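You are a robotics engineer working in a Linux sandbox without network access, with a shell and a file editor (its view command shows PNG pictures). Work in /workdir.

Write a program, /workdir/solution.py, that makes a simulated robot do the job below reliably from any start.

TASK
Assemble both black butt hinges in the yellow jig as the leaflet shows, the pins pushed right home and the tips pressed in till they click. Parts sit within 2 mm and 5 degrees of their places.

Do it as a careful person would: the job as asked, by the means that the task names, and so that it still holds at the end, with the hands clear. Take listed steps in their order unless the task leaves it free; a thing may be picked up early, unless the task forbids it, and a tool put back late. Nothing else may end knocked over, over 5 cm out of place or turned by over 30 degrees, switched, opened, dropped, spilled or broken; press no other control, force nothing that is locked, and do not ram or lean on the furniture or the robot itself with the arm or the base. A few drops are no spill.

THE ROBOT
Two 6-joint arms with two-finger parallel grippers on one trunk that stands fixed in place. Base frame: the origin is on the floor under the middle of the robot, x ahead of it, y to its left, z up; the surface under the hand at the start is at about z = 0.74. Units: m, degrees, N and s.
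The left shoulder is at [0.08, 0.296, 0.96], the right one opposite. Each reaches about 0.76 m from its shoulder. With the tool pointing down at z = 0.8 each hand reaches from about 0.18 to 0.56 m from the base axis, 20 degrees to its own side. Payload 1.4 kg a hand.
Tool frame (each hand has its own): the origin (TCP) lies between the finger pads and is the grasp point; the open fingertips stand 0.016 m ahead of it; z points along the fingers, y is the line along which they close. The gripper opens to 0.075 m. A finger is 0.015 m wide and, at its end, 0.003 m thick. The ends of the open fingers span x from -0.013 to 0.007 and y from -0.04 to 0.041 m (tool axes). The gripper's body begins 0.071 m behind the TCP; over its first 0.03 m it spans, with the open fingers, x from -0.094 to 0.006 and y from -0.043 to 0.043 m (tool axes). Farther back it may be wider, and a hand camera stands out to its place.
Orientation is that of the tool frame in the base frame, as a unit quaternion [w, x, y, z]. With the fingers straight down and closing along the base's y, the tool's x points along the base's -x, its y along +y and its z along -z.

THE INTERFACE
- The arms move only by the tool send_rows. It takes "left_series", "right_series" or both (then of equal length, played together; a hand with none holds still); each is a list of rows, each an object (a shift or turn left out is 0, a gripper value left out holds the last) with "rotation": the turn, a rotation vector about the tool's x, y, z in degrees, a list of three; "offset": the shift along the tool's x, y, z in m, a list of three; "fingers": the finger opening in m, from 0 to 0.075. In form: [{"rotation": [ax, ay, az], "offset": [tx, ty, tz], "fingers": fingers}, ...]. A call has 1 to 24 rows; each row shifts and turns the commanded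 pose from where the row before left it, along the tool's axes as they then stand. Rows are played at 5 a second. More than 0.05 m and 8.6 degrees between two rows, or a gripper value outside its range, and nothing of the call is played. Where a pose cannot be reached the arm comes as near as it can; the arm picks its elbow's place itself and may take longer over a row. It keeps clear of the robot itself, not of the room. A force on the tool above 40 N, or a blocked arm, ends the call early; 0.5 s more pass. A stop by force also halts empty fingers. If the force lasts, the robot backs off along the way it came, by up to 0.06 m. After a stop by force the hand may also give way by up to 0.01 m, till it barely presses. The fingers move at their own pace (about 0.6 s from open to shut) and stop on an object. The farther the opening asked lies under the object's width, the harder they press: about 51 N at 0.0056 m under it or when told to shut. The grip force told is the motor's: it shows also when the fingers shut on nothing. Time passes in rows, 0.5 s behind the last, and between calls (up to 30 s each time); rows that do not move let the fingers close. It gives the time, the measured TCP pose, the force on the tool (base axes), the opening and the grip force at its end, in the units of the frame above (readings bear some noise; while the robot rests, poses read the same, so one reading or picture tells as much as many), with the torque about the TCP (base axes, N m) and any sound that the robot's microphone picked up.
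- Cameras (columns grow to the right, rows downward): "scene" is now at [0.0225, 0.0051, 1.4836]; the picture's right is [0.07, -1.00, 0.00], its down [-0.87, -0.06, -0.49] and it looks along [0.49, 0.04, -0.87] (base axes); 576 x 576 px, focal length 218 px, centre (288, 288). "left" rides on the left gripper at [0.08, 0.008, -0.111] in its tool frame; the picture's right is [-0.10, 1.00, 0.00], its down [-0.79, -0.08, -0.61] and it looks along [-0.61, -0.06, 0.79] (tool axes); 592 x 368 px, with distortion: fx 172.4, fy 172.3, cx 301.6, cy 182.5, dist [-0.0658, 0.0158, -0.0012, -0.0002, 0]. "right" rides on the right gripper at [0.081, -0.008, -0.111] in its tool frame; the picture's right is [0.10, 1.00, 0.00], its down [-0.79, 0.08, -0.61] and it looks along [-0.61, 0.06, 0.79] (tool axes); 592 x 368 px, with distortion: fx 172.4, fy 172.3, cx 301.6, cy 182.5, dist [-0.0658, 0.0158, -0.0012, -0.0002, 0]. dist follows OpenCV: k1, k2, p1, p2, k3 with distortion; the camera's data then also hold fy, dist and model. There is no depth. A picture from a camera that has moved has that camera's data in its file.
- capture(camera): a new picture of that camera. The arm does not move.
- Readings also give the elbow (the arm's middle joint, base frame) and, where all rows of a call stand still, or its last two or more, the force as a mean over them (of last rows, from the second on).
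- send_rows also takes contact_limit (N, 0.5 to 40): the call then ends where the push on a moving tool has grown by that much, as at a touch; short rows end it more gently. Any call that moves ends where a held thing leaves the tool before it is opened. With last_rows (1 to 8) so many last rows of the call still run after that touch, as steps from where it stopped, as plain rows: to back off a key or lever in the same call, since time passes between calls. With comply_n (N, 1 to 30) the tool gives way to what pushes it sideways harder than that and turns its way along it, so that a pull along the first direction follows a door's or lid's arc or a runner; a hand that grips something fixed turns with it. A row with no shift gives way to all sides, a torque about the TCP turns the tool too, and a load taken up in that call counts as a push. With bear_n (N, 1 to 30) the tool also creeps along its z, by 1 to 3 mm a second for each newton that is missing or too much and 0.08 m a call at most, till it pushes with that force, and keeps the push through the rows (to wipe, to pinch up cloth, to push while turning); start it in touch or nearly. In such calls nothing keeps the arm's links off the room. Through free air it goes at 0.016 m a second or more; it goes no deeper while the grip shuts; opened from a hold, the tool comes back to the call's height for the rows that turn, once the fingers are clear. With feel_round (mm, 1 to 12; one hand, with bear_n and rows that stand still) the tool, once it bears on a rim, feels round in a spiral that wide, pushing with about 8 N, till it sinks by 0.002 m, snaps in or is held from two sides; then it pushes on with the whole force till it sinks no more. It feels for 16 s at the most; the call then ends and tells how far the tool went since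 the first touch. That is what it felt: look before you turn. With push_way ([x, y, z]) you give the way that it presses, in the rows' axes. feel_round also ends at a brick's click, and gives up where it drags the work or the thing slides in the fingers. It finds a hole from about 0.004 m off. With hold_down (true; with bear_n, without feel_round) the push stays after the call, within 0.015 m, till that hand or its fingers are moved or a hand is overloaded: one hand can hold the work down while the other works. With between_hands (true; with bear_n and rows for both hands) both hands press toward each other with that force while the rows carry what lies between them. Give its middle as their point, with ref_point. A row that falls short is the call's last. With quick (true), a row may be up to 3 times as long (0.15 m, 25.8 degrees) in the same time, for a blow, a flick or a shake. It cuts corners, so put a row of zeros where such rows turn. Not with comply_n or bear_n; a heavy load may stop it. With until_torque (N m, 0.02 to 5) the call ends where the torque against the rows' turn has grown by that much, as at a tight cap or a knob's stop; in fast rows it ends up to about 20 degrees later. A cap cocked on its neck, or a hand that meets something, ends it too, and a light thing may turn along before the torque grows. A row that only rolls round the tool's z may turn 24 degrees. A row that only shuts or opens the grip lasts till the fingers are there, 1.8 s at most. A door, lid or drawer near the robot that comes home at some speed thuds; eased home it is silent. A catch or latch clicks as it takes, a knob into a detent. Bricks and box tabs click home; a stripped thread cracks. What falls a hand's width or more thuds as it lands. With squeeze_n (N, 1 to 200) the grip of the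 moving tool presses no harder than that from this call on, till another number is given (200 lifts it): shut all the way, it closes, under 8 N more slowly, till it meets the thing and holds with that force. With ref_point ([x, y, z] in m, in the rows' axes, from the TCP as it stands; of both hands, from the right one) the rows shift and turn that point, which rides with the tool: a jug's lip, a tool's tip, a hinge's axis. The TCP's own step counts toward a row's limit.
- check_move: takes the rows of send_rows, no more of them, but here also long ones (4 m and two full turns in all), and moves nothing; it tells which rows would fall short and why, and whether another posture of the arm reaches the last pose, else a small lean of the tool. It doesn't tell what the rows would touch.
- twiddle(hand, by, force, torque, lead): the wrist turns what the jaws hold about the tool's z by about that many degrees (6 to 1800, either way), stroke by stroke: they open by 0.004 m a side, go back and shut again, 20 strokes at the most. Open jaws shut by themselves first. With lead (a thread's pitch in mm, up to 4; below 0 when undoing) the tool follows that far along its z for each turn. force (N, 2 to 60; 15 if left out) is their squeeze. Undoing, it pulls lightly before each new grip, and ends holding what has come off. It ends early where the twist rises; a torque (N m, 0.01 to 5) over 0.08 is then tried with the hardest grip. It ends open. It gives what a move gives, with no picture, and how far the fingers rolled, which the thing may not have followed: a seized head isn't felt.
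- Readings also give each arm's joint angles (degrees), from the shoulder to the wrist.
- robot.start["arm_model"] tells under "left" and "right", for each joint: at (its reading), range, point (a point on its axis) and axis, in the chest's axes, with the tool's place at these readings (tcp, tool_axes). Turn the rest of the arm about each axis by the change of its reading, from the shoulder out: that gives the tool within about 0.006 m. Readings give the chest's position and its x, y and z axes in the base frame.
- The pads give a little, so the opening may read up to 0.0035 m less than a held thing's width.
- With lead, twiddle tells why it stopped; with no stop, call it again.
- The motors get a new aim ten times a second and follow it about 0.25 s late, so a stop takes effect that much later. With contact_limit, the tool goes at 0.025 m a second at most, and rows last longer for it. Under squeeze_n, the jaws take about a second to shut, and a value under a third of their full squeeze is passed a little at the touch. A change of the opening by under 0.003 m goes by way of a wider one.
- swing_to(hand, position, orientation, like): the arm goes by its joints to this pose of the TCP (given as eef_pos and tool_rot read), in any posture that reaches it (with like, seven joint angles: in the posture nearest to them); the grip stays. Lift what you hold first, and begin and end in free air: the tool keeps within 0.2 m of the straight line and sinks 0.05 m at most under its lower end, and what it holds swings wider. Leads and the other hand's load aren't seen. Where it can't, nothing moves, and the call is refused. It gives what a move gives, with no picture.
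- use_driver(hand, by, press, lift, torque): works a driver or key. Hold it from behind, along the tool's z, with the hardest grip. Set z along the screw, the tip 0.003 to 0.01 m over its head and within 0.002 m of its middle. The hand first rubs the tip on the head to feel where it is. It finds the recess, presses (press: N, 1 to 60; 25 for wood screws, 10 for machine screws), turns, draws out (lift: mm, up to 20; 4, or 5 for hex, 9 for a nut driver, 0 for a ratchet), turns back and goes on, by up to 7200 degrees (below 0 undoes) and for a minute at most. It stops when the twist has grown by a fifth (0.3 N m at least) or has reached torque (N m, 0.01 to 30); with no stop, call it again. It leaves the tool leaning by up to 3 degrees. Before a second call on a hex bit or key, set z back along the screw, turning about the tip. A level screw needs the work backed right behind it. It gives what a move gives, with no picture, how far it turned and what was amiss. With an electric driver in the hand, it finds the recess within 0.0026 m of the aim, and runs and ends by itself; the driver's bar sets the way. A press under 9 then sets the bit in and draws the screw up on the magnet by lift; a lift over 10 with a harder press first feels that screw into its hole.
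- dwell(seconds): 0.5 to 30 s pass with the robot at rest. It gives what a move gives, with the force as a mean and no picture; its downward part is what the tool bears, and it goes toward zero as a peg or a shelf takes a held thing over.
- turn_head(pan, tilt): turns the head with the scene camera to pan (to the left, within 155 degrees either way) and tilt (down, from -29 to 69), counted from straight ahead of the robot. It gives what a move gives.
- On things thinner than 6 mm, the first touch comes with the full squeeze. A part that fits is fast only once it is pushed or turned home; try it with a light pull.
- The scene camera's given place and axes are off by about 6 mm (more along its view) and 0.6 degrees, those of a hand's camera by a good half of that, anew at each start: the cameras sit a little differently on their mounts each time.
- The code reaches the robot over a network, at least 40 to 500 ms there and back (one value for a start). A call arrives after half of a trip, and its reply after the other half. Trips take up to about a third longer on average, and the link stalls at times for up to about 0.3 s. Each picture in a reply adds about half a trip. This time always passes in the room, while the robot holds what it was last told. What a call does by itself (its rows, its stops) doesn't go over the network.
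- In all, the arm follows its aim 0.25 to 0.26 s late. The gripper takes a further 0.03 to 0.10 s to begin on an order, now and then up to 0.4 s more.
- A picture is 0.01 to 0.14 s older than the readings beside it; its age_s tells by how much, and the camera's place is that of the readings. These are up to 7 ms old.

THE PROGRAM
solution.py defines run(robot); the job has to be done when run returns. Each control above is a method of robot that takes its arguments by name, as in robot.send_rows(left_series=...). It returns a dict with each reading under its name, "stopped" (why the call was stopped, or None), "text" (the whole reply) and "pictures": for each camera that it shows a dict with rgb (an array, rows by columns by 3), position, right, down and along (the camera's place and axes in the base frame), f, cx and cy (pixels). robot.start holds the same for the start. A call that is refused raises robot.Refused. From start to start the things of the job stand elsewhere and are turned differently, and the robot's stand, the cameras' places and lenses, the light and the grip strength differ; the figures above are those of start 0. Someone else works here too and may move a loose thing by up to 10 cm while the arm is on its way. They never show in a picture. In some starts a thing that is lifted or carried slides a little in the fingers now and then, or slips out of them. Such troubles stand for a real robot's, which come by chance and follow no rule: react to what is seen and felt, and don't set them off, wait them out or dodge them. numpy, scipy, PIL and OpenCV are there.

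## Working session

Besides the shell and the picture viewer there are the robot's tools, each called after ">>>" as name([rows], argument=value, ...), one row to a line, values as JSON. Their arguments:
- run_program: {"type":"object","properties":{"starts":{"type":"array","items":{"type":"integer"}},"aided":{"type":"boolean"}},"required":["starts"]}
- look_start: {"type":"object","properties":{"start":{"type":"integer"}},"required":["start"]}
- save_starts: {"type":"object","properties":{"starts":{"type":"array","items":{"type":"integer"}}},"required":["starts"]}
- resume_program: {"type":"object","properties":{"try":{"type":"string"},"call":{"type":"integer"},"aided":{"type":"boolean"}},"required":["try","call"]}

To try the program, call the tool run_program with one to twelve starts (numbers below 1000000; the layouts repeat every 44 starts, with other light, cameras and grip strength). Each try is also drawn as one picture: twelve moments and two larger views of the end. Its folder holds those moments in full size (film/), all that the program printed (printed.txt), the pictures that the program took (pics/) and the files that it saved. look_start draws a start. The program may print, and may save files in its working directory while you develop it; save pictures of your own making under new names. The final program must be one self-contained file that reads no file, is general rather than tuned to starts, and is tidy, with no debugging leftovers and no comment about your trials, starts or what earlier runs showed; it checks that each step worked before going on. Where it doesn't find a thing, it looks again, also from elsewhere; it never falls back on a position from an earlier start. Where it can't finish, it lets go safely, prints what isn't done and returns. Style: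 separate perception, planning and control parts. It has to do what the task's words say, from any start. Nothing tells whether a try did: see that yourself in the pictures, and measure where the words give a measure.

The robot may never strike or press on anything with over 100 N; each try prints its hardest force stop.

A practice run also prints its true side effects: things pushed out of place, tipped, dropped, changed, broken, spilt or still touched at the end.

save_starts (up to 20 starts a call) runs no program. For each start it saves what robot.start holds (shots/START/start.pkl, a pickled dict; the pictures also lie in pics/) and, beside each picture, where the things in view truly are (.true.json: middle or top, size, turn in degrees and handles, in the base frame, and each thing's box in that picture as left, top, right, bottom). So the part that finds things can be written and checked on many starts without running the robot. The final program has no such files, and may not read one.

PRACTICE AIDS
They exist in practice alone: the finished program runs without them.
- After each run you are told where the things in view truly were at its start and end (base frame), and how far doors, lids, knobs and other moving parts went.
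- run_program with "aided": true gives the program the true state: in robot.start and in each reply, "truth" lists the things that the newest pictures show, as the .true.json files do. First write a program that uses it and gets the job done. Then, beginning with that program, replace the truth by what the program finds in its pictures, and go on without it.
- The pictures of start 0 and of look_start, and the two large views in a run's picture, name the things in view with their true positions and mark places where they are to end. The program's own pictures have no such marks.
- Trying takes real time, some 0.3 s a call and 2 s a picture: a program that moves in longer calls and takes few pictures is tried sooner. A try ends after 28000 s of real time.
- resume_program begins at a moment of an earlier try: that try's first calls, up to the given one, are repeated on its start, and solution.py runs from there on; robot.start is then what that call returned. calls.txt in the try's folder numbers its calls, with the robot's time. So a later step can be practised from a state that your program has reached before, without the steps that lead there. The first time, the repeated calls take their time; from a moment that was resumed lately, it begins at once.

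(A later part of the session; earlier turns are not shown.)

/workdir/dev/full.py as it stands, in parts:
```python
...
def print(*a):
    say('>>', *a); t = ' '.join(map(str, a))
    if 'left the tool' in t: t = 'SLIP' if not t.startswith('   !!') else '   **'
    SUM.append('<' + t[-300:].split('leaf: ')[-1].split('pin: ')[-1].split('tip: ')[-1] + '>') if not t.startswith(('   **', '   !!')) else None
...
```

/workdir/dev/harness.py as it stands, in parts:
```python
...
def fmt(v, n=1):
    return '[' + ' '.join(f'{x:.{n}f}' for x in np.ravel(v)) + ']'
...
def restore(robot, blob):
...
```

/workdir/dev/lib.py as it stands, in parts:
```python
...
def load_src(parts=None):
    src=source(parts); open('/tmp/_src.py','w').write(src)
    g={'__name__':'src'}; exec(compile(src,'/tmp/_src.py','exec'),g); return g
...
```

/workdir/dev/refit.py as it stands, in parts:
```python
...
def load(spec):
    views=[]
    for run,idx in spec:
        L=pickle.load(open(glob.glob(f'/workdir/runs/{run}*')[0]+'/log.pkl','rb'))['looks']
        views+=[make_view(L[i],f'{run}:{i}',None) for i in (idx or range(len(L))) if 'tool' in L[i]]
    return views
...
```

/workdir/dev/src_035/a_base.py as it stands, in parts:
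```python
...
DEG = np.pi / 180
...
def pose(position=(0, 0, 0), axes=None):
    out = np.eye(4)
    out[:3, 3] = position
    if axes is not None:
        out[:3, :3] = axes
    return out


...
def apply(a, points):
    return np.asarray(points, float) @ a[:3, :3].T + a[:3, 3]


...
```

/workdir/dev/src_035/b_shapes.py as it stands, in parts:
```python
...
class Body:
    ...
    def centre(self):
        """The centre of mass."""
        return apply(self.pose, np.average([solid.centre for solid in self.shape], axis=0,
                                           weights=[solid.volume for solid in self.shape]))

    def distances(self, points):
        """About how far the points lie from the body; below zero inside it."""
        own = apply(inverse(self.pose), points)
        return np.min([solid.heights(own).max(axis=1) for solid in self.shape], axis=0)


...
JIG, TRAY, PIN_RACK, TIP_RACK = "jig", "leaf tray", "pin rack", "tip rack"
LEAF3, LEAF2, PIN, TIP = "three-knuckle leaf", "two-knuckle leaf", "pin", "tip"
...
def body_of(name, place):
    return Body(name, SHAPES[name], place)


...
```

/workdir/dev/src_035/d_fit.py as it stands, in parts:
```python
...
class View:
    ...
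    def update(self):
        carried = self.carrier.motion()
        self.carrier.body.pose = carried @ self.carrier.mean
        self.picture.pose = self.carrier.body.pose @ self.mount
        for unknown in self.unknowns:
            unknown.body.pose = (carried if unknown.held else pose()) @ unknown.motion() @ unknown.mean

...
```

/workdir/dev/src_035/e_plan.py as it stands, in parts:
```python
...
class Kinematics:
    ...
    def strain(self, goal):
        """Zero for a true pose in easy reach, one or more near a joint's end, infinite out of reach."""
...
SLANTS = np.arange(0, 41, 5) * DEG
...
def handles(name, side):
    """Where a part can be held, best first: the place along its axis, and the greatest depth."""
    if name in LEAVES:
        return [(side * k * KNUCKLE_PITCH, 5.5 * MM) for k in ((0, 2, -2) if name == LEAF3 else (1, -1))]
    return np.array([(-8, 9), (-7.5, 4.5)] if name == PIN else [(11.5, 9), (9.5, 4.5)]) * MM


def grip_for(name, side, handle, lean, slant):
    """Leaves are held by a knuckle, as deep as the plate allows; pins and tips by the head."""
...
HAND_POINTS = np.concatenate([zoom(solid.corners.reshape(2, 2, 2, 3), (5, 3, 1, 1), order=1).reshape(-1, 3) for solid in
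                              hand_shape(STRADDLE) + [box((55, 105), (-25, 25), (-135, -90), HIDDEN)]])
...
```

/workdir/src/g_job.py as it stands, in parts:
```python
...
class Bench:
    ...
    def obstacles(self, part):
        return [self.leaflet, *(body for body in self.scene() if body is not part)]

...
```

View /workdir/runs/036_start2093/film.png

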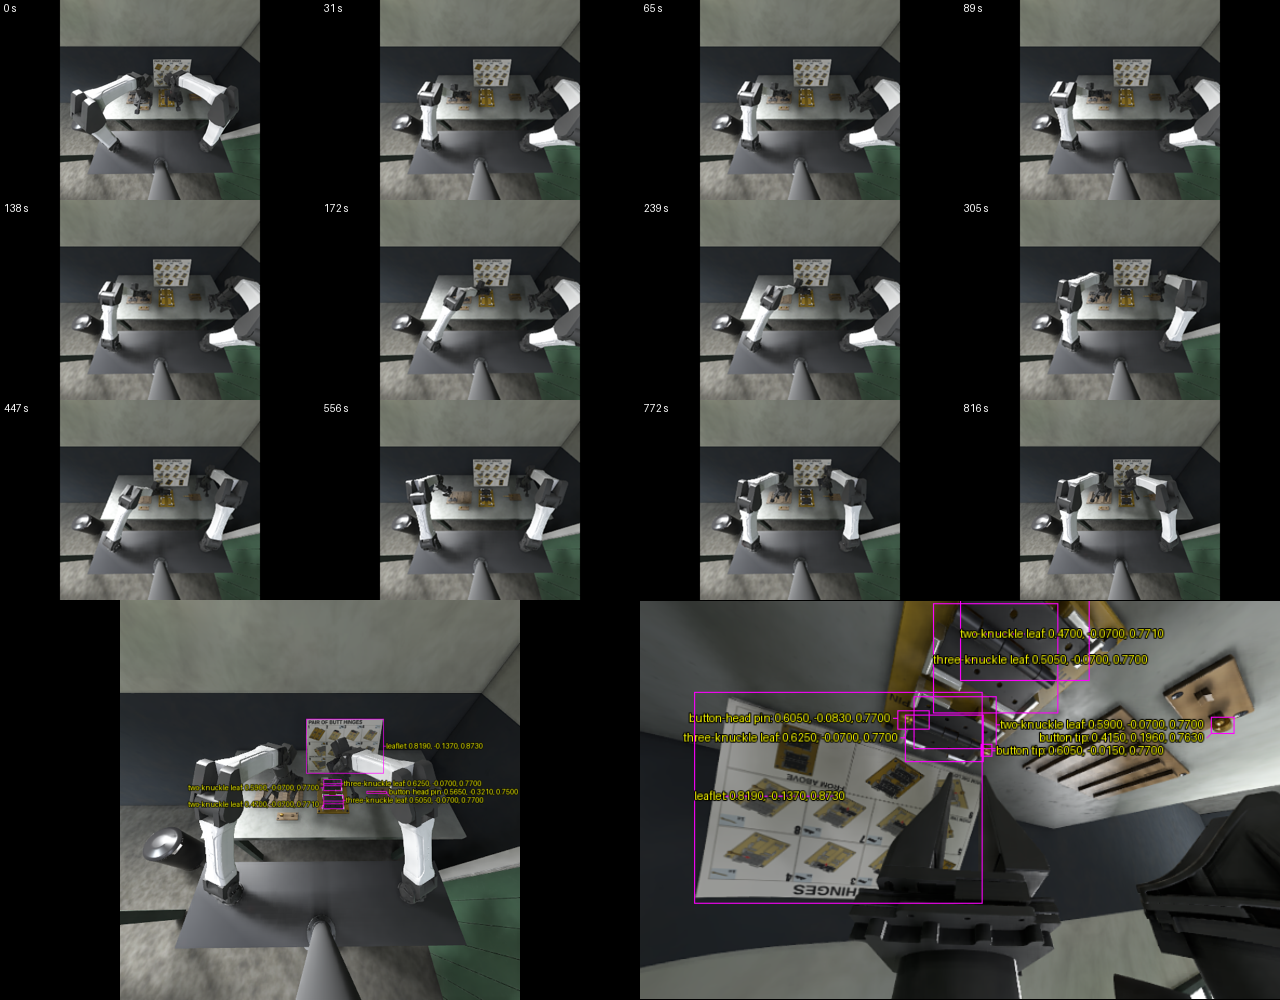

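```bash
cd /workdir; cat dev/lib.py | head -60; sed -n 1,200p dev/harness.py | cut -c1-200; sed -n 1,135p src/b_shapes.py
```

```text
import pickle, glob, os, sys, time, json
import numpy as np, cv2
PARTS=['a_base','b_shapes','c_vision','d_fit','e_plan','f_control','g_job']
def source(parts=None):
    return ''.join(open(f'/workdir/src/{p}.py').read() for p in (parts or PARTS) if os.path.exists(f'/workdir/src/{p}.py'))
def load_src(parts=None):
    src=source(parts); open('/tmp/_src.py','w').write(src)
    g={'__name__':'src'}; exec(compile(src,'/tmp/_src.py','exec'),g); return g
def overlay(pic,outs,sc=3,crop=None,found=True,rot=True):
    im=(255*(np.clip(pic.rgb,0,255)/255.)**0.75).astype(np.uint8)[:,:,::-1]
    outs=[o for o in outs if len(o.points)]
    pts=np.concatenate([o.pixels(pic) for o in outs]) if outs else np.zeros((0,2))
    if crop is None:
        if len(pts): crop=(max(int(pts[:,0].min())-10,0),max(int(pts[:,1].min())-10,0),int(pts[:,0].max())+10,int(pts[:,1].max())+10)
        else: crop=(0,0,im.shape[1],im.shape[0])
    x0,y0,x1,y1=crop
    im=cv2.resize(np.ascontiguousarray(im[y0:y1,x0:x1]),None,fx=sc,fy=sc,interpolation=cv2.INTER_CUBIC)
    for o in outs:
        px=o.pixels(pic)
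        for i,p in enumerate(px):
            P=(p-[x0,y0]+0.5)*sc-0.5; a=o.across[i][::-1]*[1,-1]*sc*0.6
            col=(0,255,255)
            if found and hasattr(o,'found'):
                m=abs(np.sum((o.found[i]-p)*o.across[i]))
                col=(0,0,255) if o.clear[i]<0.3 else ((0,255,0) if m<0.5 else ((255,255,0) if m<1 else (255,0,255)))
            cv2.line(im,tuple(((P-a)*16).astype(int)),tuple(((P+a)*16).astype(int)),col,1,cv2.LINE_AA,4)
    return np.ascontiguousarray(im[::-1,::-1]) if rot else im
def tile(ims,W=1500,out='/tmp/a.png'):
    rows=[];cur=[]
    for im in ims:
        if cur and sum(i.shape[1] for i in cur)+im.shape[1]>W: rows.append(cur);cur=[]
        cur.append(im[:,:W])
    rows.append(cur); R=[]
    for r in rows:
        h=max(i.shape[0] for i in r); c=np.zeros((h,W,3),np.uint8); x=0
        for i in r: c[:i.shape[0],x:x+i.shape[1]]=i; x+=i.shape[1]
        R.append(c)
    cv2.imwrite(out,np.vstack(R))
def label(im,t):
    cv2.putText(im,str(t),(3,14),0,0.45,(0,0,0),3); cv2.putText(im,str(t),(3,14),0,0.45,(0,255,255),1); return im
U=np.array([1000]*3+[180/np.pi]*3)
np.set_printoptions(suppress=True,linewidth=200)


# ---------------------------------------------------------------- dev harness
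import pickle, time, traceback
LOOKS, CALLS, NOTES, SUM = [], [], [], []
U = np.array([1000] * 3 + [1 / DEG] * 3)
np.set_printoptions(suppress=True, linewidth=200)
def say(*a):
    print(*a)
def fmt(v, n=1):
    return '[' + ' '.join(f'{x:.{n}f}' for x in np.ravel(v)) + ']'
class Spy:
    def __init__(s, robot):
        s.r = robot; s.start = robot.start; s.Refused = robot.Refused; s.n = 0; s.shot = None; s.t = 0; s.truth = None
    def __getattr__(s, name):
        def f(**k):
            r = getattr(s.r, name)(**k); s.n += 1; s.t = r.get('t', s.t)
            if name == 'capture': s.shot = r['pictures'][k['camera']]; s.truth = r.get('truth')
            CALLS.append((s.n, name, k, {a: b for a, b in r.items() if a != 'pictures'}))
            if r.get('stopped'): print(f'   !! call {s.n} stopped: {r["stopped"]}')
            for key in r:
                if 'sound' in key or 'heard' in key: print(f'   ** call {s.n} {key}: {r[key]}')
            return r
        return f
def truth_of(bench, robot, b):
    """true middle minus believed middle, both from the jig"""
    things = [t for t in robot.truth or [] if b.name in t['name']]
    if not things: return ''
    jig = bench.fixtures[JIG].pose; true_jig = np.r_[np.round((jig[:2, 3] - (0.45, 0.03)) / 0.05) * 0.05 + (0.45, 0.03), TABLE_Z]
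    own = np.array({LEAF3: (19.6, 0, 0), LEAF2: (-14.6, 0, 0), PIN: (0, 38, 0), TIP: (0, 5, 0)}[b.name]) * MM
    mine = apply(inverse(jig) @ b.pose, own) + true_jig
    t = min(things, key=lambda t: np.linalg.norm(t['centre'] - mine))
    return f" TRUE{fmt((t['centre'] - true_jig) * 1000, 0)} err{fmt((mine - t['centre']) * 1000)} tilt{t['tilt']} z{t['foot_top_z']}"
_look = Bench.look
def look(self, arm, spot, unknowns=(), **k):
    unknowns = list(unknowns); tool0 = arm.tool; hold0 = arm.hold; t0 = time.process_time()
    cov = arm.error.predict(arm.angles, arm.travel)[1]
    before = [u.body.pose for u in unknowns]
    scene0 = [(b.name, b.pose) for b in self.scene()]
    rec = dict(arm=arm.name, tool0=tool0, cov=cov, mount=arm.mount, gap=arm.gap, reading=arm.reading, command=arm.command, angles=arm.angles, travel=arm.travel,
               scene0=scene0, held=arm.held and (arm.held.name, hold0), unknowns=[(u.body.name, u.mean, u.root, u.pivot) for u in unknowns],
               where=[f.name for f in traceback.extract_stack(limit=3)[:2] if f.name != 'sight'][-1], nloose=len(self.loose), force=arm.force, spot=spot, firm=k.get('firm', False))
    LOOKS.append(rec)
    try:
        view = _look(self, arm, spot, unknowns, **k)
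    finally:
        rec['shot'] = arm.robot.shot; rec['call'] = arm.robot.n
    rec['tool'] = view.carrier.body.pose; rec['scene'] = [(b.name, b.pose) for b in view.scene[:-1]]
    rec['fitted'] = [(b.name, b.pose) for b in view.outlines]; rec['post'] = view.covariance
    s = f'L{len(LOOKS)-1} c{arm.robot.n} {rec["where"]} {arm.name[0]} surprise{fmt(twist_between(tool0, rec["tool"]) * U)} sup ' + ' '.join(f'{view.support(b):.2f}/{o.weight.sum():.0f}' for b, o in vi
    for u, p in zip(unknowns, before): s += f' moved{fmt(twist_between(p, u.body.pose) * U)}'
    if arm.held:
        d = twist_between(rec['tool'] @ hold0, arm.held.pose) * U; s += f' slid{fmt(d)}'
        if np.linalg.norm(d[:3]) > 2 or np.abs(d[3:]).max() > 3: SUM.append(f'slid{np.linalg.norm(d[:3]):.0f}mm{np.linalg.norm(d[3:]):.0f}d@L{len(LOOKS)-1}')
    jig = self.fixtures[JIG].pose
    for b in [u.body for u in unknowns] + ([arm.held] if arm.held else []):
        own = inverse(jig) @ b.pose
        if np.abs(own[:2, 3]).max() < 0.17:
            nest = NESTS[np.argmin(np.abs(NESTS[:, 0] - own[0, 3]))]
            s += f' injig{fmt(twist_between(pose(nest), own) * U)}'
    rec['truth'] = arm.robot.truth
    for b in ([arm.held] if arm.held else []) + [u.body for u in unknowns]:
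        s += truth_of(self, arm.robot, b)
    rec['line'] = s; say(s + f' {time.process_time() - t0:.1f}s')
    return view
Bench.look = look
def state_of(bench, hands):
    arms = [hands.left, hands.right]
    return dict(fixtures={n: b.pose for n, b in bench.fixtures.items()}, loose=[(b.name, b.pose) for b in bench.loose], lost=bench.lost, taken=bench.taken_from,
                hinges=[({n: b.pose for n, b in h.parts.items()}, h.checked) for h in bench.hinges], busy=hands.busy and arms.index(hands.busy),
                arms=[dict(kin=a.kinematics.__dict__, err={k: v for k, v in a.error.__dict__.items() if k != 'kinematics'}, held=a.held and (a.held.name, a.held.pose),
                           rest={k: v for k, v in a.__dict__.items() if k not in ('robot', 'kinematics', 'error', 'held', 'reply')}) for a in arms])
STATES = {}
def checkpoint(bench, hands):
    n = hands.left.robot.n; STATES[str(n)] = pickle.dumps(state_of(bench, hands))
def restore(robot, blob):
    st = pickle.loads(blob); bench = Bench({n: body_of(n, p) for n, p in st['fixtures'].items()})
    bench.loose = [body_of(*b) for b in st['loose']]; bench.lost = st['lost']; bench.taken_from = st.get('taken'); arms = []
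    for h, (parts, checked) in zip(bench.hinges, st['hinges']): h.parts = {n: body_of(n, p) for n, p in parts.items()}; h.checked = checked
    for d in st['arms']:
        a = Arm.__new__(Arm); a.__dict__.update(d['rest']); a.robot = robot; a.__dict__.setdefault('lead', np.zeros(6))
        a.kinematics = Kinematics.__new__(Kinematics); a.kinematics.__dict__.update(d['kin'])
        a.error = ArmError(a.kinematics); a.error.__dict__.update(d['err']); a.held = d['held'] and body_of(*d['held']); arms.append(a)
    hands = Hands(bench, *arms); hands.busy = None if st['busy'] is None else arms[st['busy']]
    return bench, hands
def guarded(body):
    def run(robot):
        try:
            body(Spy(robot))
        except Exception:
            print(traceback.format_exc()[-1200:])
        finally:
            pickle.dump(dict(looks=LOOKS, calls=CALLS, states=STATES, notes=NOTES), open('log.pkl', 'wb'))
    return run


# ======================================================================================
# Geometry: the shapes, made of convex pieces (sizes in mm; a hinge's axis runs along y)
# ======================================================================================

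TABLE_Z = 0.74
TABLE, YELLOW, SHADED, MIRRORED, STEEL, BLACK, WOOD, BRASS, HIDDEN = range(9)

KNUCKLE_RADIUS = 6.5 * MM
KNUCKLE_PITCH = 20.25 * MM
HINGE_HALF_LENGTH = 50 * MM
PLATE_THICKNESS = 3 * MM
HEAD_LENGTH = 16.5 * MM
PIN_LENGTH = 92 * MM
STEM_LENGTH = 6.5 * MM
NESTS = np.array([(55, 0, 30.5), (-65, 0, 30.5)]) * MM      # hinge axes in the jig, far nest first

# A finger's outline as its camera sees it, in tool axes; y counts outward from the gap.
FINGER_OUTLINE = np.array([(-36.9, 1.25, -20), (-6.3, -0.25, 13.85), (5.15, 0.15, 15.8), (5.9, 2.75, 16),
                           (6.15, 7.6, -11.7), (6.55, 22.35, -48)]) * MM


class Solid:
    """A convex piece of a body, in one paint."""

    def __init__(self, corners, paint):
        self.corners, self.paint = np.asarray(corners, float) * MM, paint
        hull = ConvexHull(self.corners)
        keys = np.round(hull.equations * [1, 1, 1, 10], 4) + 0.0
        _, first, face = np.unique(keys, axis=0, return_index=True, return_inverse=True)
        face = face.ravel()
        self.planes, self.volume = hull.equations[first], hull.volume
        edges = np.array([(*np.delete(hull.simplices[i], k), face[i], face[j])
                          for i, around in enumerate(hull.neighbors) for k, j in enumerate(around)
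                          if face[i] < face[j]])
        self.ends, self.faces = edges[:, :2], edges[:, 2:]
        self.centre = (self.corners.min(0) + self.corners.max(0)) / 2
        self.radius = np.linalg.norm(self.corners - self.centre, axis=1).max()

    def hit(self, eyes, rays):
        """Which rays meet the solid, how far from their eyes, and the normals of the faces met."""
        to_centre = self.centre - eyes
        along = np.sum(rays * to_centre, axis=1)
        near = np.flatnonzero((np.sum(to_centre ** 2, axis=1) - along ** 2 < self.radius ** 2)
                              & (along > -self.radius))
        slope = rays[near] @ self.planes[:, :3].T
        slope[slope == 0] = 1e-12
        reach = -self.heights(eyes[near] if len(eyes) > 1 else eyes) / slope
        enter = np.where(slope < 0, reach, 0)
        met = enter.max(axis=1) < np.where(slope > 0, reach, np.inf).min(axis=1)
        return near[met], enter[met].max(axis=1), self.planes[enter[met].argmax(axis=1), :3]

    def heights(self, points):
        """How far the points lie outside each face."""
        return points @ self.planes[:, :3].T + self.planes[:, 3]


class Body:
    """A rigid thing and where it is thought to be."""

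    def __init__(self, name, shape, place):
        self.name, self.shape, self.pose = name, shape, place

    def at(self, place):
        return Body(self.name, self.shape, place)

    def corners(self):
        return apply(self.pose, np.concatenate([solid.corners for solid in self.shape]))

    def centre(self):
        """The centre of mass."""
        return apply(self.pose, np.average([solid.centre for solid in self.shape], axis=0,
                                           weights=[solid.volume for solid in self.shape]))

    def distances(self, points):
        """About how far the points lie from the body; below zero inside it."""
        own = apply(inverse(self.pose), points)
        return np.min([solid.heights(own).max(axis=1) for solid in self.shape], axis=0)


def cast(eyes, rays, bodies):
    """Depth, paint and normal of what each ray meets first; the table lies behind all."""
    eyes = np.atleast_2d(eyes)
    depth = np.where(rays[:, 2] < 0, (TABLE_Z - eyes[:, 2]) / np.minimum(rays[:, 2], -1e-9), np.inf)
    paint, normals = np.full(len(rays), TABLE), np.tile(Z, (len(rays), 1))
    for body in bodies:
        own_eyes, own_rays = apply(inverse(body.pose), eyes), rays @ body.pose[:3, :3]
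        for solid in body.shape:
            met, reach, faces = solid.hit(own_eyes, own_rays)
            front = reach < depth[met]
            met = met[front]
            depth[met], paint[met], normals[met] = reach[front], solid.paint, faces[front] @ body.pose[:3, :3].T
    return depth, paint, normals


def render(eye, rays, bodies):
    """Depth and look along each ray: upright yellow faces lie in shade, and steel mirrors the yellow."""
    depth, paint, normals = cast(eye, rays, bodies)
    paint[(paint == YELLOW) & (normals[:, 2] < 0.5)] = SHADED
    steel = np.flatnonzero((paint == STEEL) & (normals[:, 2] < 0.9))
    if len(steel):
        rays, normals = rays[steel], normals[steel]
        bounced = rays - 2 * normals * np.sum(rays * normals, axis=1, keepdims=True)
        beyond = cast(eye + rays * depth[steel, None] + 0.01 * MM * normals, bounced, bodies)[1]
        paint[steel[beyond == YELLOW]] = MIRRORED
    return depth, paint


def box(xs, ys, zs, paint):
    return Solid(list(itertools.product(xs, ys, zs)), paint)


def round_piece(profile, paint):
    """A piece turned about y, from (y, radius) pairs."""
    angles = (np.arange(20) + 0.5) * np.pi / 10
    return Solid([(1.006 * r * np.cos(a), y, 1.006 * r * np.sin(a)) for y, r in profile for a in angles], paint)


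def bolt(x, y, radius, zs, sides):
    angles = np.arange(sides) * 2 * np.pi / sides
    return Solid([(x + radius * np.cos(a), y + radius * np.sin(a), z) for z in zs for a in angles], BLACK)


def board(half_x, half_y):
    """The wooden foot of a holder, screwed down at two corners."""
    return [box((-half_x, half_x), (-half_y, half_y), (0, 7.45), WOOD),
            *(bolt(s * (half_x - 7.5), -s * (half_y - 7.6), 4.4, (7.45, 8.45), 12) for s in (-1, 1))]


def slab(middle, half, zs):
    """A yellow block with bevelled top edges."""
    return Solid([(*(middle + corner * (np.array(half) - inset)), z)
                  for corner in np.array([(1, 1), (1, -1), (-1, 1), (-1, -1)])
                  for inset, z in ((0, zs[0]), (0, zs[1] - 0.6), (0.6, zs[1]))], YELLOW)
```

```bash
cd /workdir; sed -n 135,250p src/b_shapes.py; cat > dev/y1.py <<'EOF'
import sys; sys.path.insert(0,'/workdir/dev')
from lib import *
g=load_src(); exec(open('/workdir/dev/harness.py').read(),g); globals().update(g)
log=pickle.load(open('/workdir/runs/036_start2093/log.pkl','rb'))
bench,hands=restore(None,log['states']['477'])
arm=hands.right; kin=arm.kinematics
print([(b.name,fmt(b.centre()*1000)) for b in bench.loose]); print('rack',fmt(bench.fixtures[PIN_RACK].pose[:3,3]*1000), 'wrist err',kin.wrist_error)
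sc=[r for r in log['looks'] if any(n==PIN and p[2,2]<0.999 for n,p in r['scene0'])][0]
P=[p for n,p in sc['scene0'] if n==PIN and p[2,2]<0.999][0]
part=body_of(PIN,P); print(np.round(P,3))
obst=[b for b in bench.obstacles(part) if b.name!=PIN]
leans=np.arange(-16,50,4)*DEG
for side in (-1,1):
  for handle in handles(PIN,side):
    print(side,handle*1000)
    for slant in SLANTS:
        row=''
        for lean in leans:
            t=P@grip_for(PIN,side,handle,lean,slant); s=kin.strain(t)
            pts=apply(t,HAND_POINTS); room=min(b.distances(pts).min() for b in obst)
            row+=f'{min(s,99):3.0f}/{room*1000:4.1f} ' if s<99 else '   .     '
        print(f'{slant/DEG:3.0f}',row)
EOF
python3 dev/y1.py
```

```text
                  for inset, z in ((0, zs[0]), (0, zs[1] - 0.6), (0.6, zs[1]))], YELLOW)


def jig_shape():
    def wall(foot, top, flare):
        return [(0, foot), (0, top - 4.3), (flare, top), (7.3, top), (7.3, foot)]

    shape = [slab((0, 0), (119.9, 85.85), (1.6, 8))]
    shape += [bolt(x, y, 6.2, (8, 13), 6) for x in (-108.6, 108.6) for y in (-74.8, 74.8)]
    for middle, side in itertools.product((60.1, -59.9), (-1, 1)):
        shape.append(slab((middle, side * 33.7), (48.85, 16.2), (8, 24)))
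        for end, inner in ((1, 16), (-1, 26.2)):
            shape.append(Solid([(middle + end * (41.7 + out), side * y, z)
                                for out, z in wall(24, 31, 2.35) for y in (18.9, 49.5)], STEEL))
            shape.append(Solid([(middle + end * x, side * (50.75 + out), z)
                                for out, z in wall(8, 32.15, 2.7) for x in (inner, 49)], STEEL))
    return shape


def tray_shape():
    return board(84.7, 134.5) + [box((-71.5, 66), (middle + side * 18.8, middle + side * 44.2), (7.45, 18), WOOD)
                                 for middle in (-67, 67) for side in (-1, 1)]


def pin_rack_shape():
    return board(44.7, 65.7) + [box((x - 4, x + 4), (y - 4, y + 4), (7.45, 21.3), WOOD)
                                for x in (-24, 24) for y in (-30, 38)]


def tip_rack_shape():
    return board(21.6, 54.7) + [box((-4, 4), (y - 7, y + 7), (7.45, 17), WOOD) for y in (-28, 28)]


def leaf_shape(width, knuckles):
    """The plate, which runs to x = width, then the knuckles, then the webs that join them."""
    inner, spans = np.copysign(7.8, width), [(20.3 * k - 9.35, 20.3 * k + 9.35) for k in knuckles]
    return [box((inner, width), (-50, 50), (-6.5, -3.35), BLACK),
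            *(round_piece([(y, 6.15) for y in span], BLACK) for span in spans),
            *(box((0, inner), span, (-6.5, -3.35), BLACK) for span in spans)]


def button_shape(way, length, taper):
    """A pin or a tip: its origin is at the shoulder, and its shank runs the given way along y."""
    return [round_piece([(0, 6.4), (-way * 12.4, 6.4), (-way * 15, 5.2), (-way * 16.2, 2.6)], BRASS),
            round_piece([(0, 2.8), (way * (length - taper), 2.8), (way * length, 1.3)], BRASS)]


def hand_shape(gap, margin=0.0):
    """The fingers and the gripper's body, grown by a margin."""
    def section(z, back, inner, outer, side):
        return [(x, side * (gap / 2 / MM + y), z) for x in (back - 1.4 * margin, 6.1 + margin)
                for y in (inner - margin, outer + margin)]

    levels = [(16 + margin, -4.4, 0, 2.8), (-11.7, -29.4, 0.9, 7.6), (-66, -78, 2.5, 30)]
    fingers = [Solid(section(*low, side) + section(*high, side), HIDDEN)
               for side in (-1, 1) for low, high in zip(levels, levels[1:])]
    half = gap / 2 / MM + 30 + margin
    return fingers + [box((-100, 7 + margin), (-half, half), (-80, -65 + margin), HIDDEN),
                      box((-100, 10 + margin), (-37 - margin, 37 + margin), (-200, -72 + margin), HIDDEN)]


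JIG, TRAY, PIN_RACK, TIP_RACK = "jig", "leaf tray", "pin rack", "tip rack"
LEAF3, LEAF2, PIN, TIP = "three-knuckle leaf", "two-knuckle leaf", "pin", "tip"
SHADE = "shade under the knuckles"
SHAPES = {JIG: jig_shape(), TRAY: tray_shape(), PIN_RACK: pin_rack_shape(), TIP_RACK: tip_rack_shape(),
          LEAF3: leaf_shape(46.2, (-2, 0, 2)), LEAF2: leaf_shape(-35.65, (-1, 1)),
          PIN: button_shape(1, 91.7, 5), TIP: button_shape(-1, 6, 2.3),
          SHADE: [box((-9, 9), (-50, 50), (-6.6, -6.3), HIDDEN)]}
LEAVES = (LEAF3, LEAF2)

# The screw holes of a leaf, the two next to its knuckles first.
SCREW_HOLES = {name: np.array([(inner, 13.1, -4.3), (inner, -13.1, -4.3), (outer, 39.1, -4.3), (outer, -39.1, -4.3)]) * MM
               for name, inner, outer in ((LEAF3, 30.2, 37.1), (LEAF2, -19.8, -26.5))}

# Each kind of part has a holder, with two slots.
HOLDERS = {LEAF3: TRAY, LEAF2: TRAY, PIN: PIN_RACK, TIP: TIP_RACK}
SLOTS = {LEAF3: [(21.8, -67, 24.5), (21.8, 67, 24.5)], LEAF2: [(-25.5, -67, 24.5), (-25.5, 67, 24.5)],
         PIN: [(-24, -40, 24.3), (24, -40, 24.3)], TIP: [(0, -35, 23.3), (0, 21, 23.3)]}

# The space behind the jig, where the leaflet leans back; the hands keep out of it.
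LEAFLET_SPACE = [Solid([(x, y, z) for z in (0, 270) for x in (125 + 0.3 * z, 450) for y in (-350, 350)], HIDDEN)]


def body_of(name, place):
    return Body(name, SHAPES[name], place)


def underside(name):
    """Points on which a part can rest, in its own axes."""
    corners = np.concatenate([solid.corners for solid in SHAPES[name]])
    low, high = corners.min(axis=0) + 0.3 * MM, corners.max(axis=0) - 0.3 * MM
    xs = np.linspace(low[0], high[0], 12) if name in LEAVES else [0]
    below = np.array([(x, y, -0.02) for x in xs for y in np.linspace(low[1], high[1], 30)])
    depth = cast(below, np.tile(Z, (len(below), 1)), [body_of(name, pose())])[0]
    return (below + depth[:, None].clip(0, 1) * Z)[depth < 1]


UNDERSIDES = {name: underside(name) for name in HOLDERS}


def rested(name, place, scene):
    """The part at that spot, lowered and tilted till it rests on what lies under it."""
    body = body_of(name, place)
    roll = 0.25 if name in LEAVES else 0
    for _ in range(4):
        points, centre = apply(body.pose, UNDERSIDES[name]), body.centre()
        gaps = cast(points + 0.1 * Z, np.tile(-Z, (len(points), 1)), scene)[0] - 0.1
        axes = unit(body.pose[:3, :2].T * [1, 1, 0])
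        rises = np.column_stack([np.ones(len(points)), *(np.cross(axis, points - centre)[:, 2] for axis in axes)])
        move = linprog([1, 0, 0], -rises, gaps, bounds=[(None, None), (-0.25, 0.25), (-roll, roll)]).x
        body.pose = shifted(turned_about(body.pose, centre, move[1:] @ axes), move[0] * Z)
        if np.abs(move[1:]).max() < 0.5 * DEG:
            break
    return body
[('tip', '[418.9 191.6 763.3]'), ('pin', '[569.0 -339.0 751.0]')]
rack [557.8 -400.6 740.0] wrist err [ 0.00055107 -0.01012289  0.00025559]
[[ 0.999  0.044  0.     0.568]
 [-0.044  0.993  0.11  -0.36 ]
 [ 0.004 -0.11   0.994  0.753]
 [ 0.     0.     0.     1.   ]]
-1 [-8.  9.]
  0    .        .        .       5/-3.6   1/-2.9   0/-3.7   0/-3.7   0/-3.6   0/-3.7   0/-3.6   0/-3.7   0/-3.6   0/-3.7   0/-3.6   0/-3.7   0/-3.7   0/-3.6 
  5    .        .        .       5/-2.8   1/-2.9   0/-3.0   0/-3.7   0/-3.6   0/-3.2   0/-3.6   0/-3.5   0/-3.6   0/-3.7   0/-3.7   0/-3.2   0/-3.7   0/-3.7 
 10    .        .        .       5/-3.1   1/-3.2   0/-3.3   0/-3.7   0/-3.7   0/-3.7   0/-3.6   0/-3.7   0/-3.3   0/-3.7   0/-3.7   0/-3.3   0/-3.3   0/-3.5 
 15    .        .        .       6/-3.5   2/-3.4   0/-3.5   0/-3.6   0/-3.8   0/-3.7   0/-3.6   0/-3.6   0/-3.7   0/-3.6   0/-3.7   0/-3.7   0/-3.6   0/-3.7 
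 20    .        .        .       7/-3.4   2/-3.4   0/-3.5   0/-3.7   0/-3.7   0/-3.7   0/-3.7   0/-3.7   0/-3.6   0/-3.7   0/-3.7   0/-3.6   0/-3.7   0/-3.7 
 25    .        .        .       9/-3.3   2/-3.4   0/-3.6   0/-3.7   0/-3.7   0/-3.7   0/-3.7   0/-3.6   0/-3.6   0/-3.7   0/-3.7   0/-3.7   0/-3.7   0/-3.6 
 30    .        .        .      13/-3.5   3/-3.6   1/-3.7   0/-3.8   0/-3.9   0/-3.8   0/-3.6   0/-3.6   0/-3.7   0/-3.7   0/-3.7   0/-3.7   0/-3.5   0/-3.7 
 35    .        .        .        .       4/-4.0   1/-3.9   0/-3.8   0/-3.8   0/-3.8   0/-3.9   0/-3.9   0/-3.7   0/-3.7   0/-3.6   0/-3.6   0/-3.7   0/-3.6 
 40    .        .        .        .       6/-3.5   2/-3.7   0/-3.4   0/-3.6   0/-3.6   0/-3.7   0/-3.4   1/-3.7   1/-3.7   1/-3.7   1/-3.7   1/-3.7   1/-3.6 
-1 [-7.5  4.5]
  0    .        .        .       6/-3.3   1/-3.4   0/-3.3   0/-3.2   0/-3.1   0/-2.9   0/-2.9   0/-3.7   0/-3.7   0/-3.6   0/-3.6   0/-3.7   0/-3.7   0/-3.6 
  5    .        .        .       6/-3.1   1/-3.0   0/-2.9   0/-3.0   0/-3.1   0/-3.2   0/-3.3   0/-3.2   0/-3.7   0/-3.4   0/-3.5   0/-3.7   0/-3.7   0/-3.7 
 10    .        .        .       6/-3.1   1/-3.2   0/-3.4   0/-3.5   0/-3.6   0/-3.7   0/-3.6   0/-3.4   0/-3.5   0/-3.7   0/-3.1   0/-3.5   0/-3.7   0/-3.3 
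 15    .        .        .       6/-3.9   2/-3.9   0/-3.8   0/-3.6   0/-3.5   0/-3.1   0/-3.0   0/-3.1   0/-3.7   0/-3.6   0/-3.6   0/-3.7   0/-3.7   0/-3.7 
 20    .        .        .       7/-3.3   2/-3.4   0/-3.5   0/-3.6   0/-3.5   0/-3.4   0/-3.2   0/-3.1   0/-3.7   0/-3.7   0/-3.6   0/-3.7   0/-3.6   0/-3.7 
 25    .        .        .       9/-3.4   2/-3.5   0/-3.6   0/-3.5   0/-3.4   0/-3.3   0/-3.0   0/-3.2   0/-3.5   0/-3.5   0/-3.7   0/-3.6   0/-3.6   0/-3.6 
 30    .        .        .      14/-3.4   3/-3.3   1/-3.2   0/-3.2   0/-3.1   0/-3.2   0/-3.1   0/-3.3   0/-3.4   0/-3.5   0/-3.6   0/-3.5   0/-3.6   0/-3.7 
 35    .        .        .        .       4/-3.2   1/-3.3   0/-3.4   0/-3.4   0/-3.2   0/-3.0   0/-3.4   0/-3.3   0/-3.5   0/-3.7   0/-3.7   0/-3.7   0/-3.6 
 40    .        .        .        .       6/-3.5   2/-3.5   0/-3.4   0/-3.3   0/-3.1   0/-2.9   0/-3.5   1/-3.3   1/-3.5   1/-3.7   1/-3.5   1/-3.7   1/-3.7 
1 [-8.  9.]
  0    .        .        .       6/-3.7   2/-3.6   0/-3.7   0/-3.6   0/-3.4   0/-3.7   0/-3.7   0/-3.7   0/-3.7   0/-3.6   0/-3.6   0/-3.6   0/-3.7   0/-3.7 
  5    .        .        .       6/-3.7   1/-3.5   0/-3.6   0/-3.7   0/-3.5   0/-3.7   0/-3.6   0/-3.7   0/-3.5   0/-3.7   0/-3.8   0/-3.7   0/-3.6   0/-3.7 
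 10    .        .        .       5/-3.6   1/-3.4   0/-3.7   0/-3.6   0/-3.7   0/-3.7   0/-3.7   0/-3.7   0/-3.6   0/-3.7   0/-3.7   0/-3.5   0/-3.6   0/-3.6 
 15    .        .        .       5/-3.5   1/-3.3   0/-3.5   0/-3.6   0/-3.7   0/-3.7   0/-3.7   0/-3.6   0/-3.7   0/-3.8   0/-3.9   0/-4.0   0/-3.9   0/-3.8 
 20    .        .        .       6/-3.6   1/-3.2   0/-3.6   0/-3.7   0/-3.5   0/-3.6   0/-3.7   0/-3.6   0/-3.7   0/-3.7   0/-3.7   0/-3.4   0/-3.6   0/-3.7 
 25    .        .        .       6/-3.7   2/-3.1   0/-3.7   0/-3.7   0/-3.6   0/-3.6   0/-3.6   0/-3.7   0/-3.6   0/-3.6   0/-3.7   0/-3.7   0/-3.6   0/-3.7 
 30    .        .        .       8/-3.7   2/-3.0   0/-3.7   0/-3.6   0/-3.6   0/-3.5   0/-3.7   0/-3.7   0/-3.6   0/-3.6   0/-3.7   0/-3.6   0/-3.7   0/-3.6 
 35    .        .        .      11/-3.7   2/-2.9   1/-3.6   0/-3.3   0/-3.6   0/-3.6   0/-3.5   0/-3.6   0/-3.4   0/-3.6   0/-3.5   0/-3.5   0/-3.7   0/-3.7 
 40    .        .        .        .       3/-2.9   1/-3.7   0/-3.3   0/-3.5   0/-3.5   0/-3.5   0/-3.6   0/-3.4   0/-3.7   0/-3.6   0/-3.6   0/-3.6   0/-3.6 
1 [-7.5  4.5]
  0    .        .        .       7/-3.4   2/-3.5   0/-3.6   0/-3.7   0/-3.8   0/-3.9   0/-3.8   0/-3.7   0/-3.7   0/-3.6   0/-3.7   0/-3.7   0/-3.6   0/-3.7 
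  5    .        .        .       6/-2.8   2/-2.9   0/-3.0   0/-3.2   0/-3.2   0/-3.3   0/-3.4   0/-3.7   0/-3.6   0/-3.7   0/-3.7   0/-3.7   0/-3.7   0/-3.7 
 10    .        .        .       6/-3.1   1/-3.0   0/-2.9   0/-3.2   0/-3.6   0/-3.5   0/-3.4   0/-3.5   0/-3.7   0/-3.6   0/-3.6   0/-3.7   0/-3.7   0/-3.7 
 15    .        .        .       6/-3.3   1/-3.9   0/-3.9   0/-3.9   0/-3.7   0/-3.6   0/-3.5   0/-3.6   0/-3.6   0/-3.7   0/-3.6   0/-3.6   0/-3.7   0/-3.7 
 20    .        .        .       6/-3.4   1/-3.4   0/-3.5   0/-3.4   0/-3.4   0/-3.5   0/-3.6   0/-3.7   0/-3.7   0/-3.7   0/-3.6   0/-3.7   0/-3.7   0/-3.6 
 25    .        .        .       7/-3.4   2/-3.4   0/-3.5   0/-3.7   0/-3.7   0/-3.0   0/-2.9   0/-3.7   0/-3.4   0/-3.6   0/-3.6   0/-3.6   0/-3.6   0/-3.6 
 30    .        .        .       8/-3.4   2/-3.4   0/-3.5   0/-3.7   0/-3.9   0/-3.2   0/-2.9   0/-3.6   0/-3.2   0/-3.5   0/-3.5   0/-3.4   0/-3.7   0/-3.6 
 35    .        .        .      12/-3.2   3/-3.3   1/-3.4   0/-3.5   0/-3.6   0/-3.4   0/-2.8   0/-3.6   0/-3.2   0/-3.7   0/-3.5   0/-3.5   0/-3.6   0/-3.7 
 40    .        .        .        .       3/-3.0   1/-3.1   0/-3.2   0/-3.3   0/-3.4   0/-2.8   0/-3.5   0/-3.2   0/-3.6   0/-3.6   0/-3.6   0/-3.5   0/-3.7 
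```

```bash
cd /workdir; ls runs | cut -d_ -f1 | sort | uniq -c | awk '{printf "%s:%s ",$2,$1}'; echo; for d in runs/02[2-9]_* runs/03*; do if grep -q "left the tool" $d/notes.txt 2>/dev/null; then echo "$d: $(grep -h '^>> .*hinge.*left the tool' $d/notes.txt | sed 's/the \(left\|right\) arm stopped in//; s/(.*//' | tr '\n' ' ') $(tail -n1 $d/printed.txt | grep -o 'Both hinges\|ABORT\|Not done' | tail -1)"; grep -A8 "^>> .*hinge.*left the tool" $d/notes.txt | grep "see " | head -2 | cut -c1-130; fi; done
```

```text
002:1 005:1 006:1 007:1 008:1 009:1 010:1 011:1 012:1 013:1 014:1 015:1 016:1 017:2 018:2 019:1 020:3 021:1 022:2 023:1 024:12 025:6 026:1 027:12 028:12 029:12 035:12 036:12 
runs/025_start110: >> far hinge, three-knuckle leaf:  row 1  >> near hinge, pin:  row 1   Both hinges
   see three-knuckle leaf [463.2 305.9 761.2] yaw 1.5 tilt 0.0 False  TRUE[37 232 25] err[-2.5 -1.8 -0.5] tilt90 z[0.758, 0.771] 3
   see three-knuckle leaf [470.6 440.8 761.2] yaw 0.7 tilt 0.0 True  TRUE[47 367 24] err[-4.1 -2.0 0.5] tilt90 z[0.758, 0.771] 3.3
runs/025_start39: >> far hinge, three-knuckle leaf:  row 12   Both hinges
   see three-knuckle leaf [457.6 -18.8 759.9] yaw 19.9 tilt 18.8 False  TRUE[51 95 24] err[-0.2 -0.5 -0.6] tilt108 z[0.739, 0.788]
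runs/027_start201: >> near hinge, pin:  row 10   Both hinges
   see pin [567.3 -352.8 750.8] yaw -18.1 tilt 5.7 False  TRUE[20 -256 10] err[1.4 -2.2 -1.0] tilt83 z[0.737, 0.763] 2.9s
runs/027_start206: >> far hinge, pin:  row 12   Both hinges
   see pin [478.0 -323.1 764.3] yaw 0.2 tilt 0.0 True  TRUE[29 -332 24] err[0.9 -4.4 0.3] tilt90 z[0.758, 0.771] 1.4s
   see pin [472.8 -284.5 767.4] yaw 178.0 tilt 1.9 False  TRUE[29 -332 24] err[-4.8 -0.4 4.0] tilt90 z[0.758, 0.771] 2.5s
runs/027_start209: >> far hinge, two-knuckle leaf:  row 1   Both hinges
   see two-knuckle leaf [511.2 253.6 761.1] yaw -2.6 tilt 0.0 True  TRUE[-35 230 25] err[-1.8 -2.8 -0.5] tilt90 z[0.758, 0.771] 2.
   see two-knuckle leaf [511.1 253.8 761.1] yaw -2.7 tilt 0.0 True  TRUE[-35 230 25] err[-1.9 -2.5 -0.5] tilt90 z[0.758, 0.771] 2.
runs/027_start210: >> far hinge, tip:  row 8   Both hinges
   see tip [308.1 188.0 746.4] yaw 165.5 tilt 0.0 False  TRUE[-94 151 7] err[2.2 3.3 -0.6] tilt90 z[0.738, 0.755] 1.7s
runs/028_start323: >> near hinge, three-knuckle leaf:  row 1  >> near hinge, three-knuckle leaf:  row 2   Both hinges
   see three-knuckle leaf [487.1 354.5 761.2] yaw 0.7 tilt 0.0 False  TRUE[41 367 24] err[2.5 0.8 0.5] tilt90 z[0.758, 0.771] 7.4s
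   see three-knuckle leaf [481.1 353.9 761.2] yaw 0.7 tilt 0.0 False  TRUE[34 367 24] err[3.5 0.3 0.5] tilt90 z[0.758, 0.771] 6.2s
runs/029_start323: >> near hinge, pin:  row 9  >> near hinge, pin:  row 1  >> near hinge, pin:  row 6   Both hinges
   see pin [443.0 -299.4 751.7] yaw -0.0 tilt 5.1 False  TRUE[-10 -268 11] err[-0.6 -0.3 -0.9] tilt85 z[0.738, 0.765] 2.7s
   see pin [442.0 -300.7 751.5] yaw -0.3 tilt 5.0 False  TRUE[-11 -269 11] err[-0.5 -0.6 -1.0] tilt85 z[0.738, 0.765] 2.6s
runs/029_start39: >> near hinge, three-knuckle leaf:  row 1   Both hinges
   see three-knuckle leaf [443.3 256.5 761.2] yaw 0.4 tilt 0.0 False  TRUE[37 368 25] err[-0.5 -0.1 -0.5] tilt90 z[0.758, 0.771] 8
runs/029_start401: >> far hinge, three-knuckle leaf:  row 2   Both hinges
   see three-knuckle leaf [582.5 248.5 761.2] yaw -0.4 tilt 0.0 False  TRUE[41 233 24] err[-1.7 -2.7 0.5] tilt90 z[0.758, 0.771] 6
   see three-knuckle leaf [588.6 382.3 761.2] yaw -0.1 tilt 0.0 True  TRUE[47 367 24] err[-2.1 -2.8 0.5] tilt90 z[0.758, 0.771] 6.
runs/035_start2093: >> near hinge, two-knuckle leaf:  row 8   Both hinges
   see two-knuckle leaf [518.2 257.7 761.1] yaw 5.4 tilt 0.0 False  TRUE[-38 334 24] err[1.9 -3.1 0.5] tilt90 z[0.758, 0.771] 7.7s
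runs/035_start2094: >> near hinge, pin:  row 12   Both hinges
   see pin [535.4 -182.8 745.3] yaw -4.6 tilt 1.7 False  TRUE[-13 -197 5] err[0.1 0.1 -0.2] tilt88 z[0.735, 0.755] 2.6s
runs/035_start2095: >> far hinge, pin:  row 1   Both hinges
   see pin [472.3 -315.0 764.3] yaw -0.1 tilt 0.0 True  TRUE[29 -332 24] err[-0.5 -2.6 0.3] tilt90 z[0.758, 0.771] 2.2s
   see pin [424.6 -317.5 764.3] yaw 0.1 tilt 0.0 True  TRUE[-19 -335 24] err[-0.3 -1.8 0.3] tilt90 z[0.756, 0.772] 2.2s
runs/036_start2093: >> far hinge, pin:  row 10   ABORT
   see pin [570.4 -343.0 751.0] yaw -2.5 tilt 7.0 False  TRUE[15 -251 10] err[1.5 -1.5 -1.1] tilt82 z[0.735, 0.764] 3.6s
   see pin [568.8 -339.3 750.7] yaw -2.5 tilt 6.3 False  TRUE[15 -251 10] err[-0.1 2.3 -1.2] tilt82 z[0.735, 0.764] 4.5s
runs/036_start502: >> far hinge, three-knuckle leaf:  row 1   Both hinges
   see three-knuckle leaf [498.0 350.2 761.2] yaw 0.7 tilt 0.0 True  TRUE[47 367 24] err[0.2 3.4 0.5] tilt90 z[0.758, 0.771] 9.0s
   see three-knuckle leaf [486.3 217.1 761.2] yaw 0.6 tilt 0.0 False  TRUE[33 234 24] err[2.1 3.3 0.5] tilt90 z[0.758, 0.771] 9.0s
```

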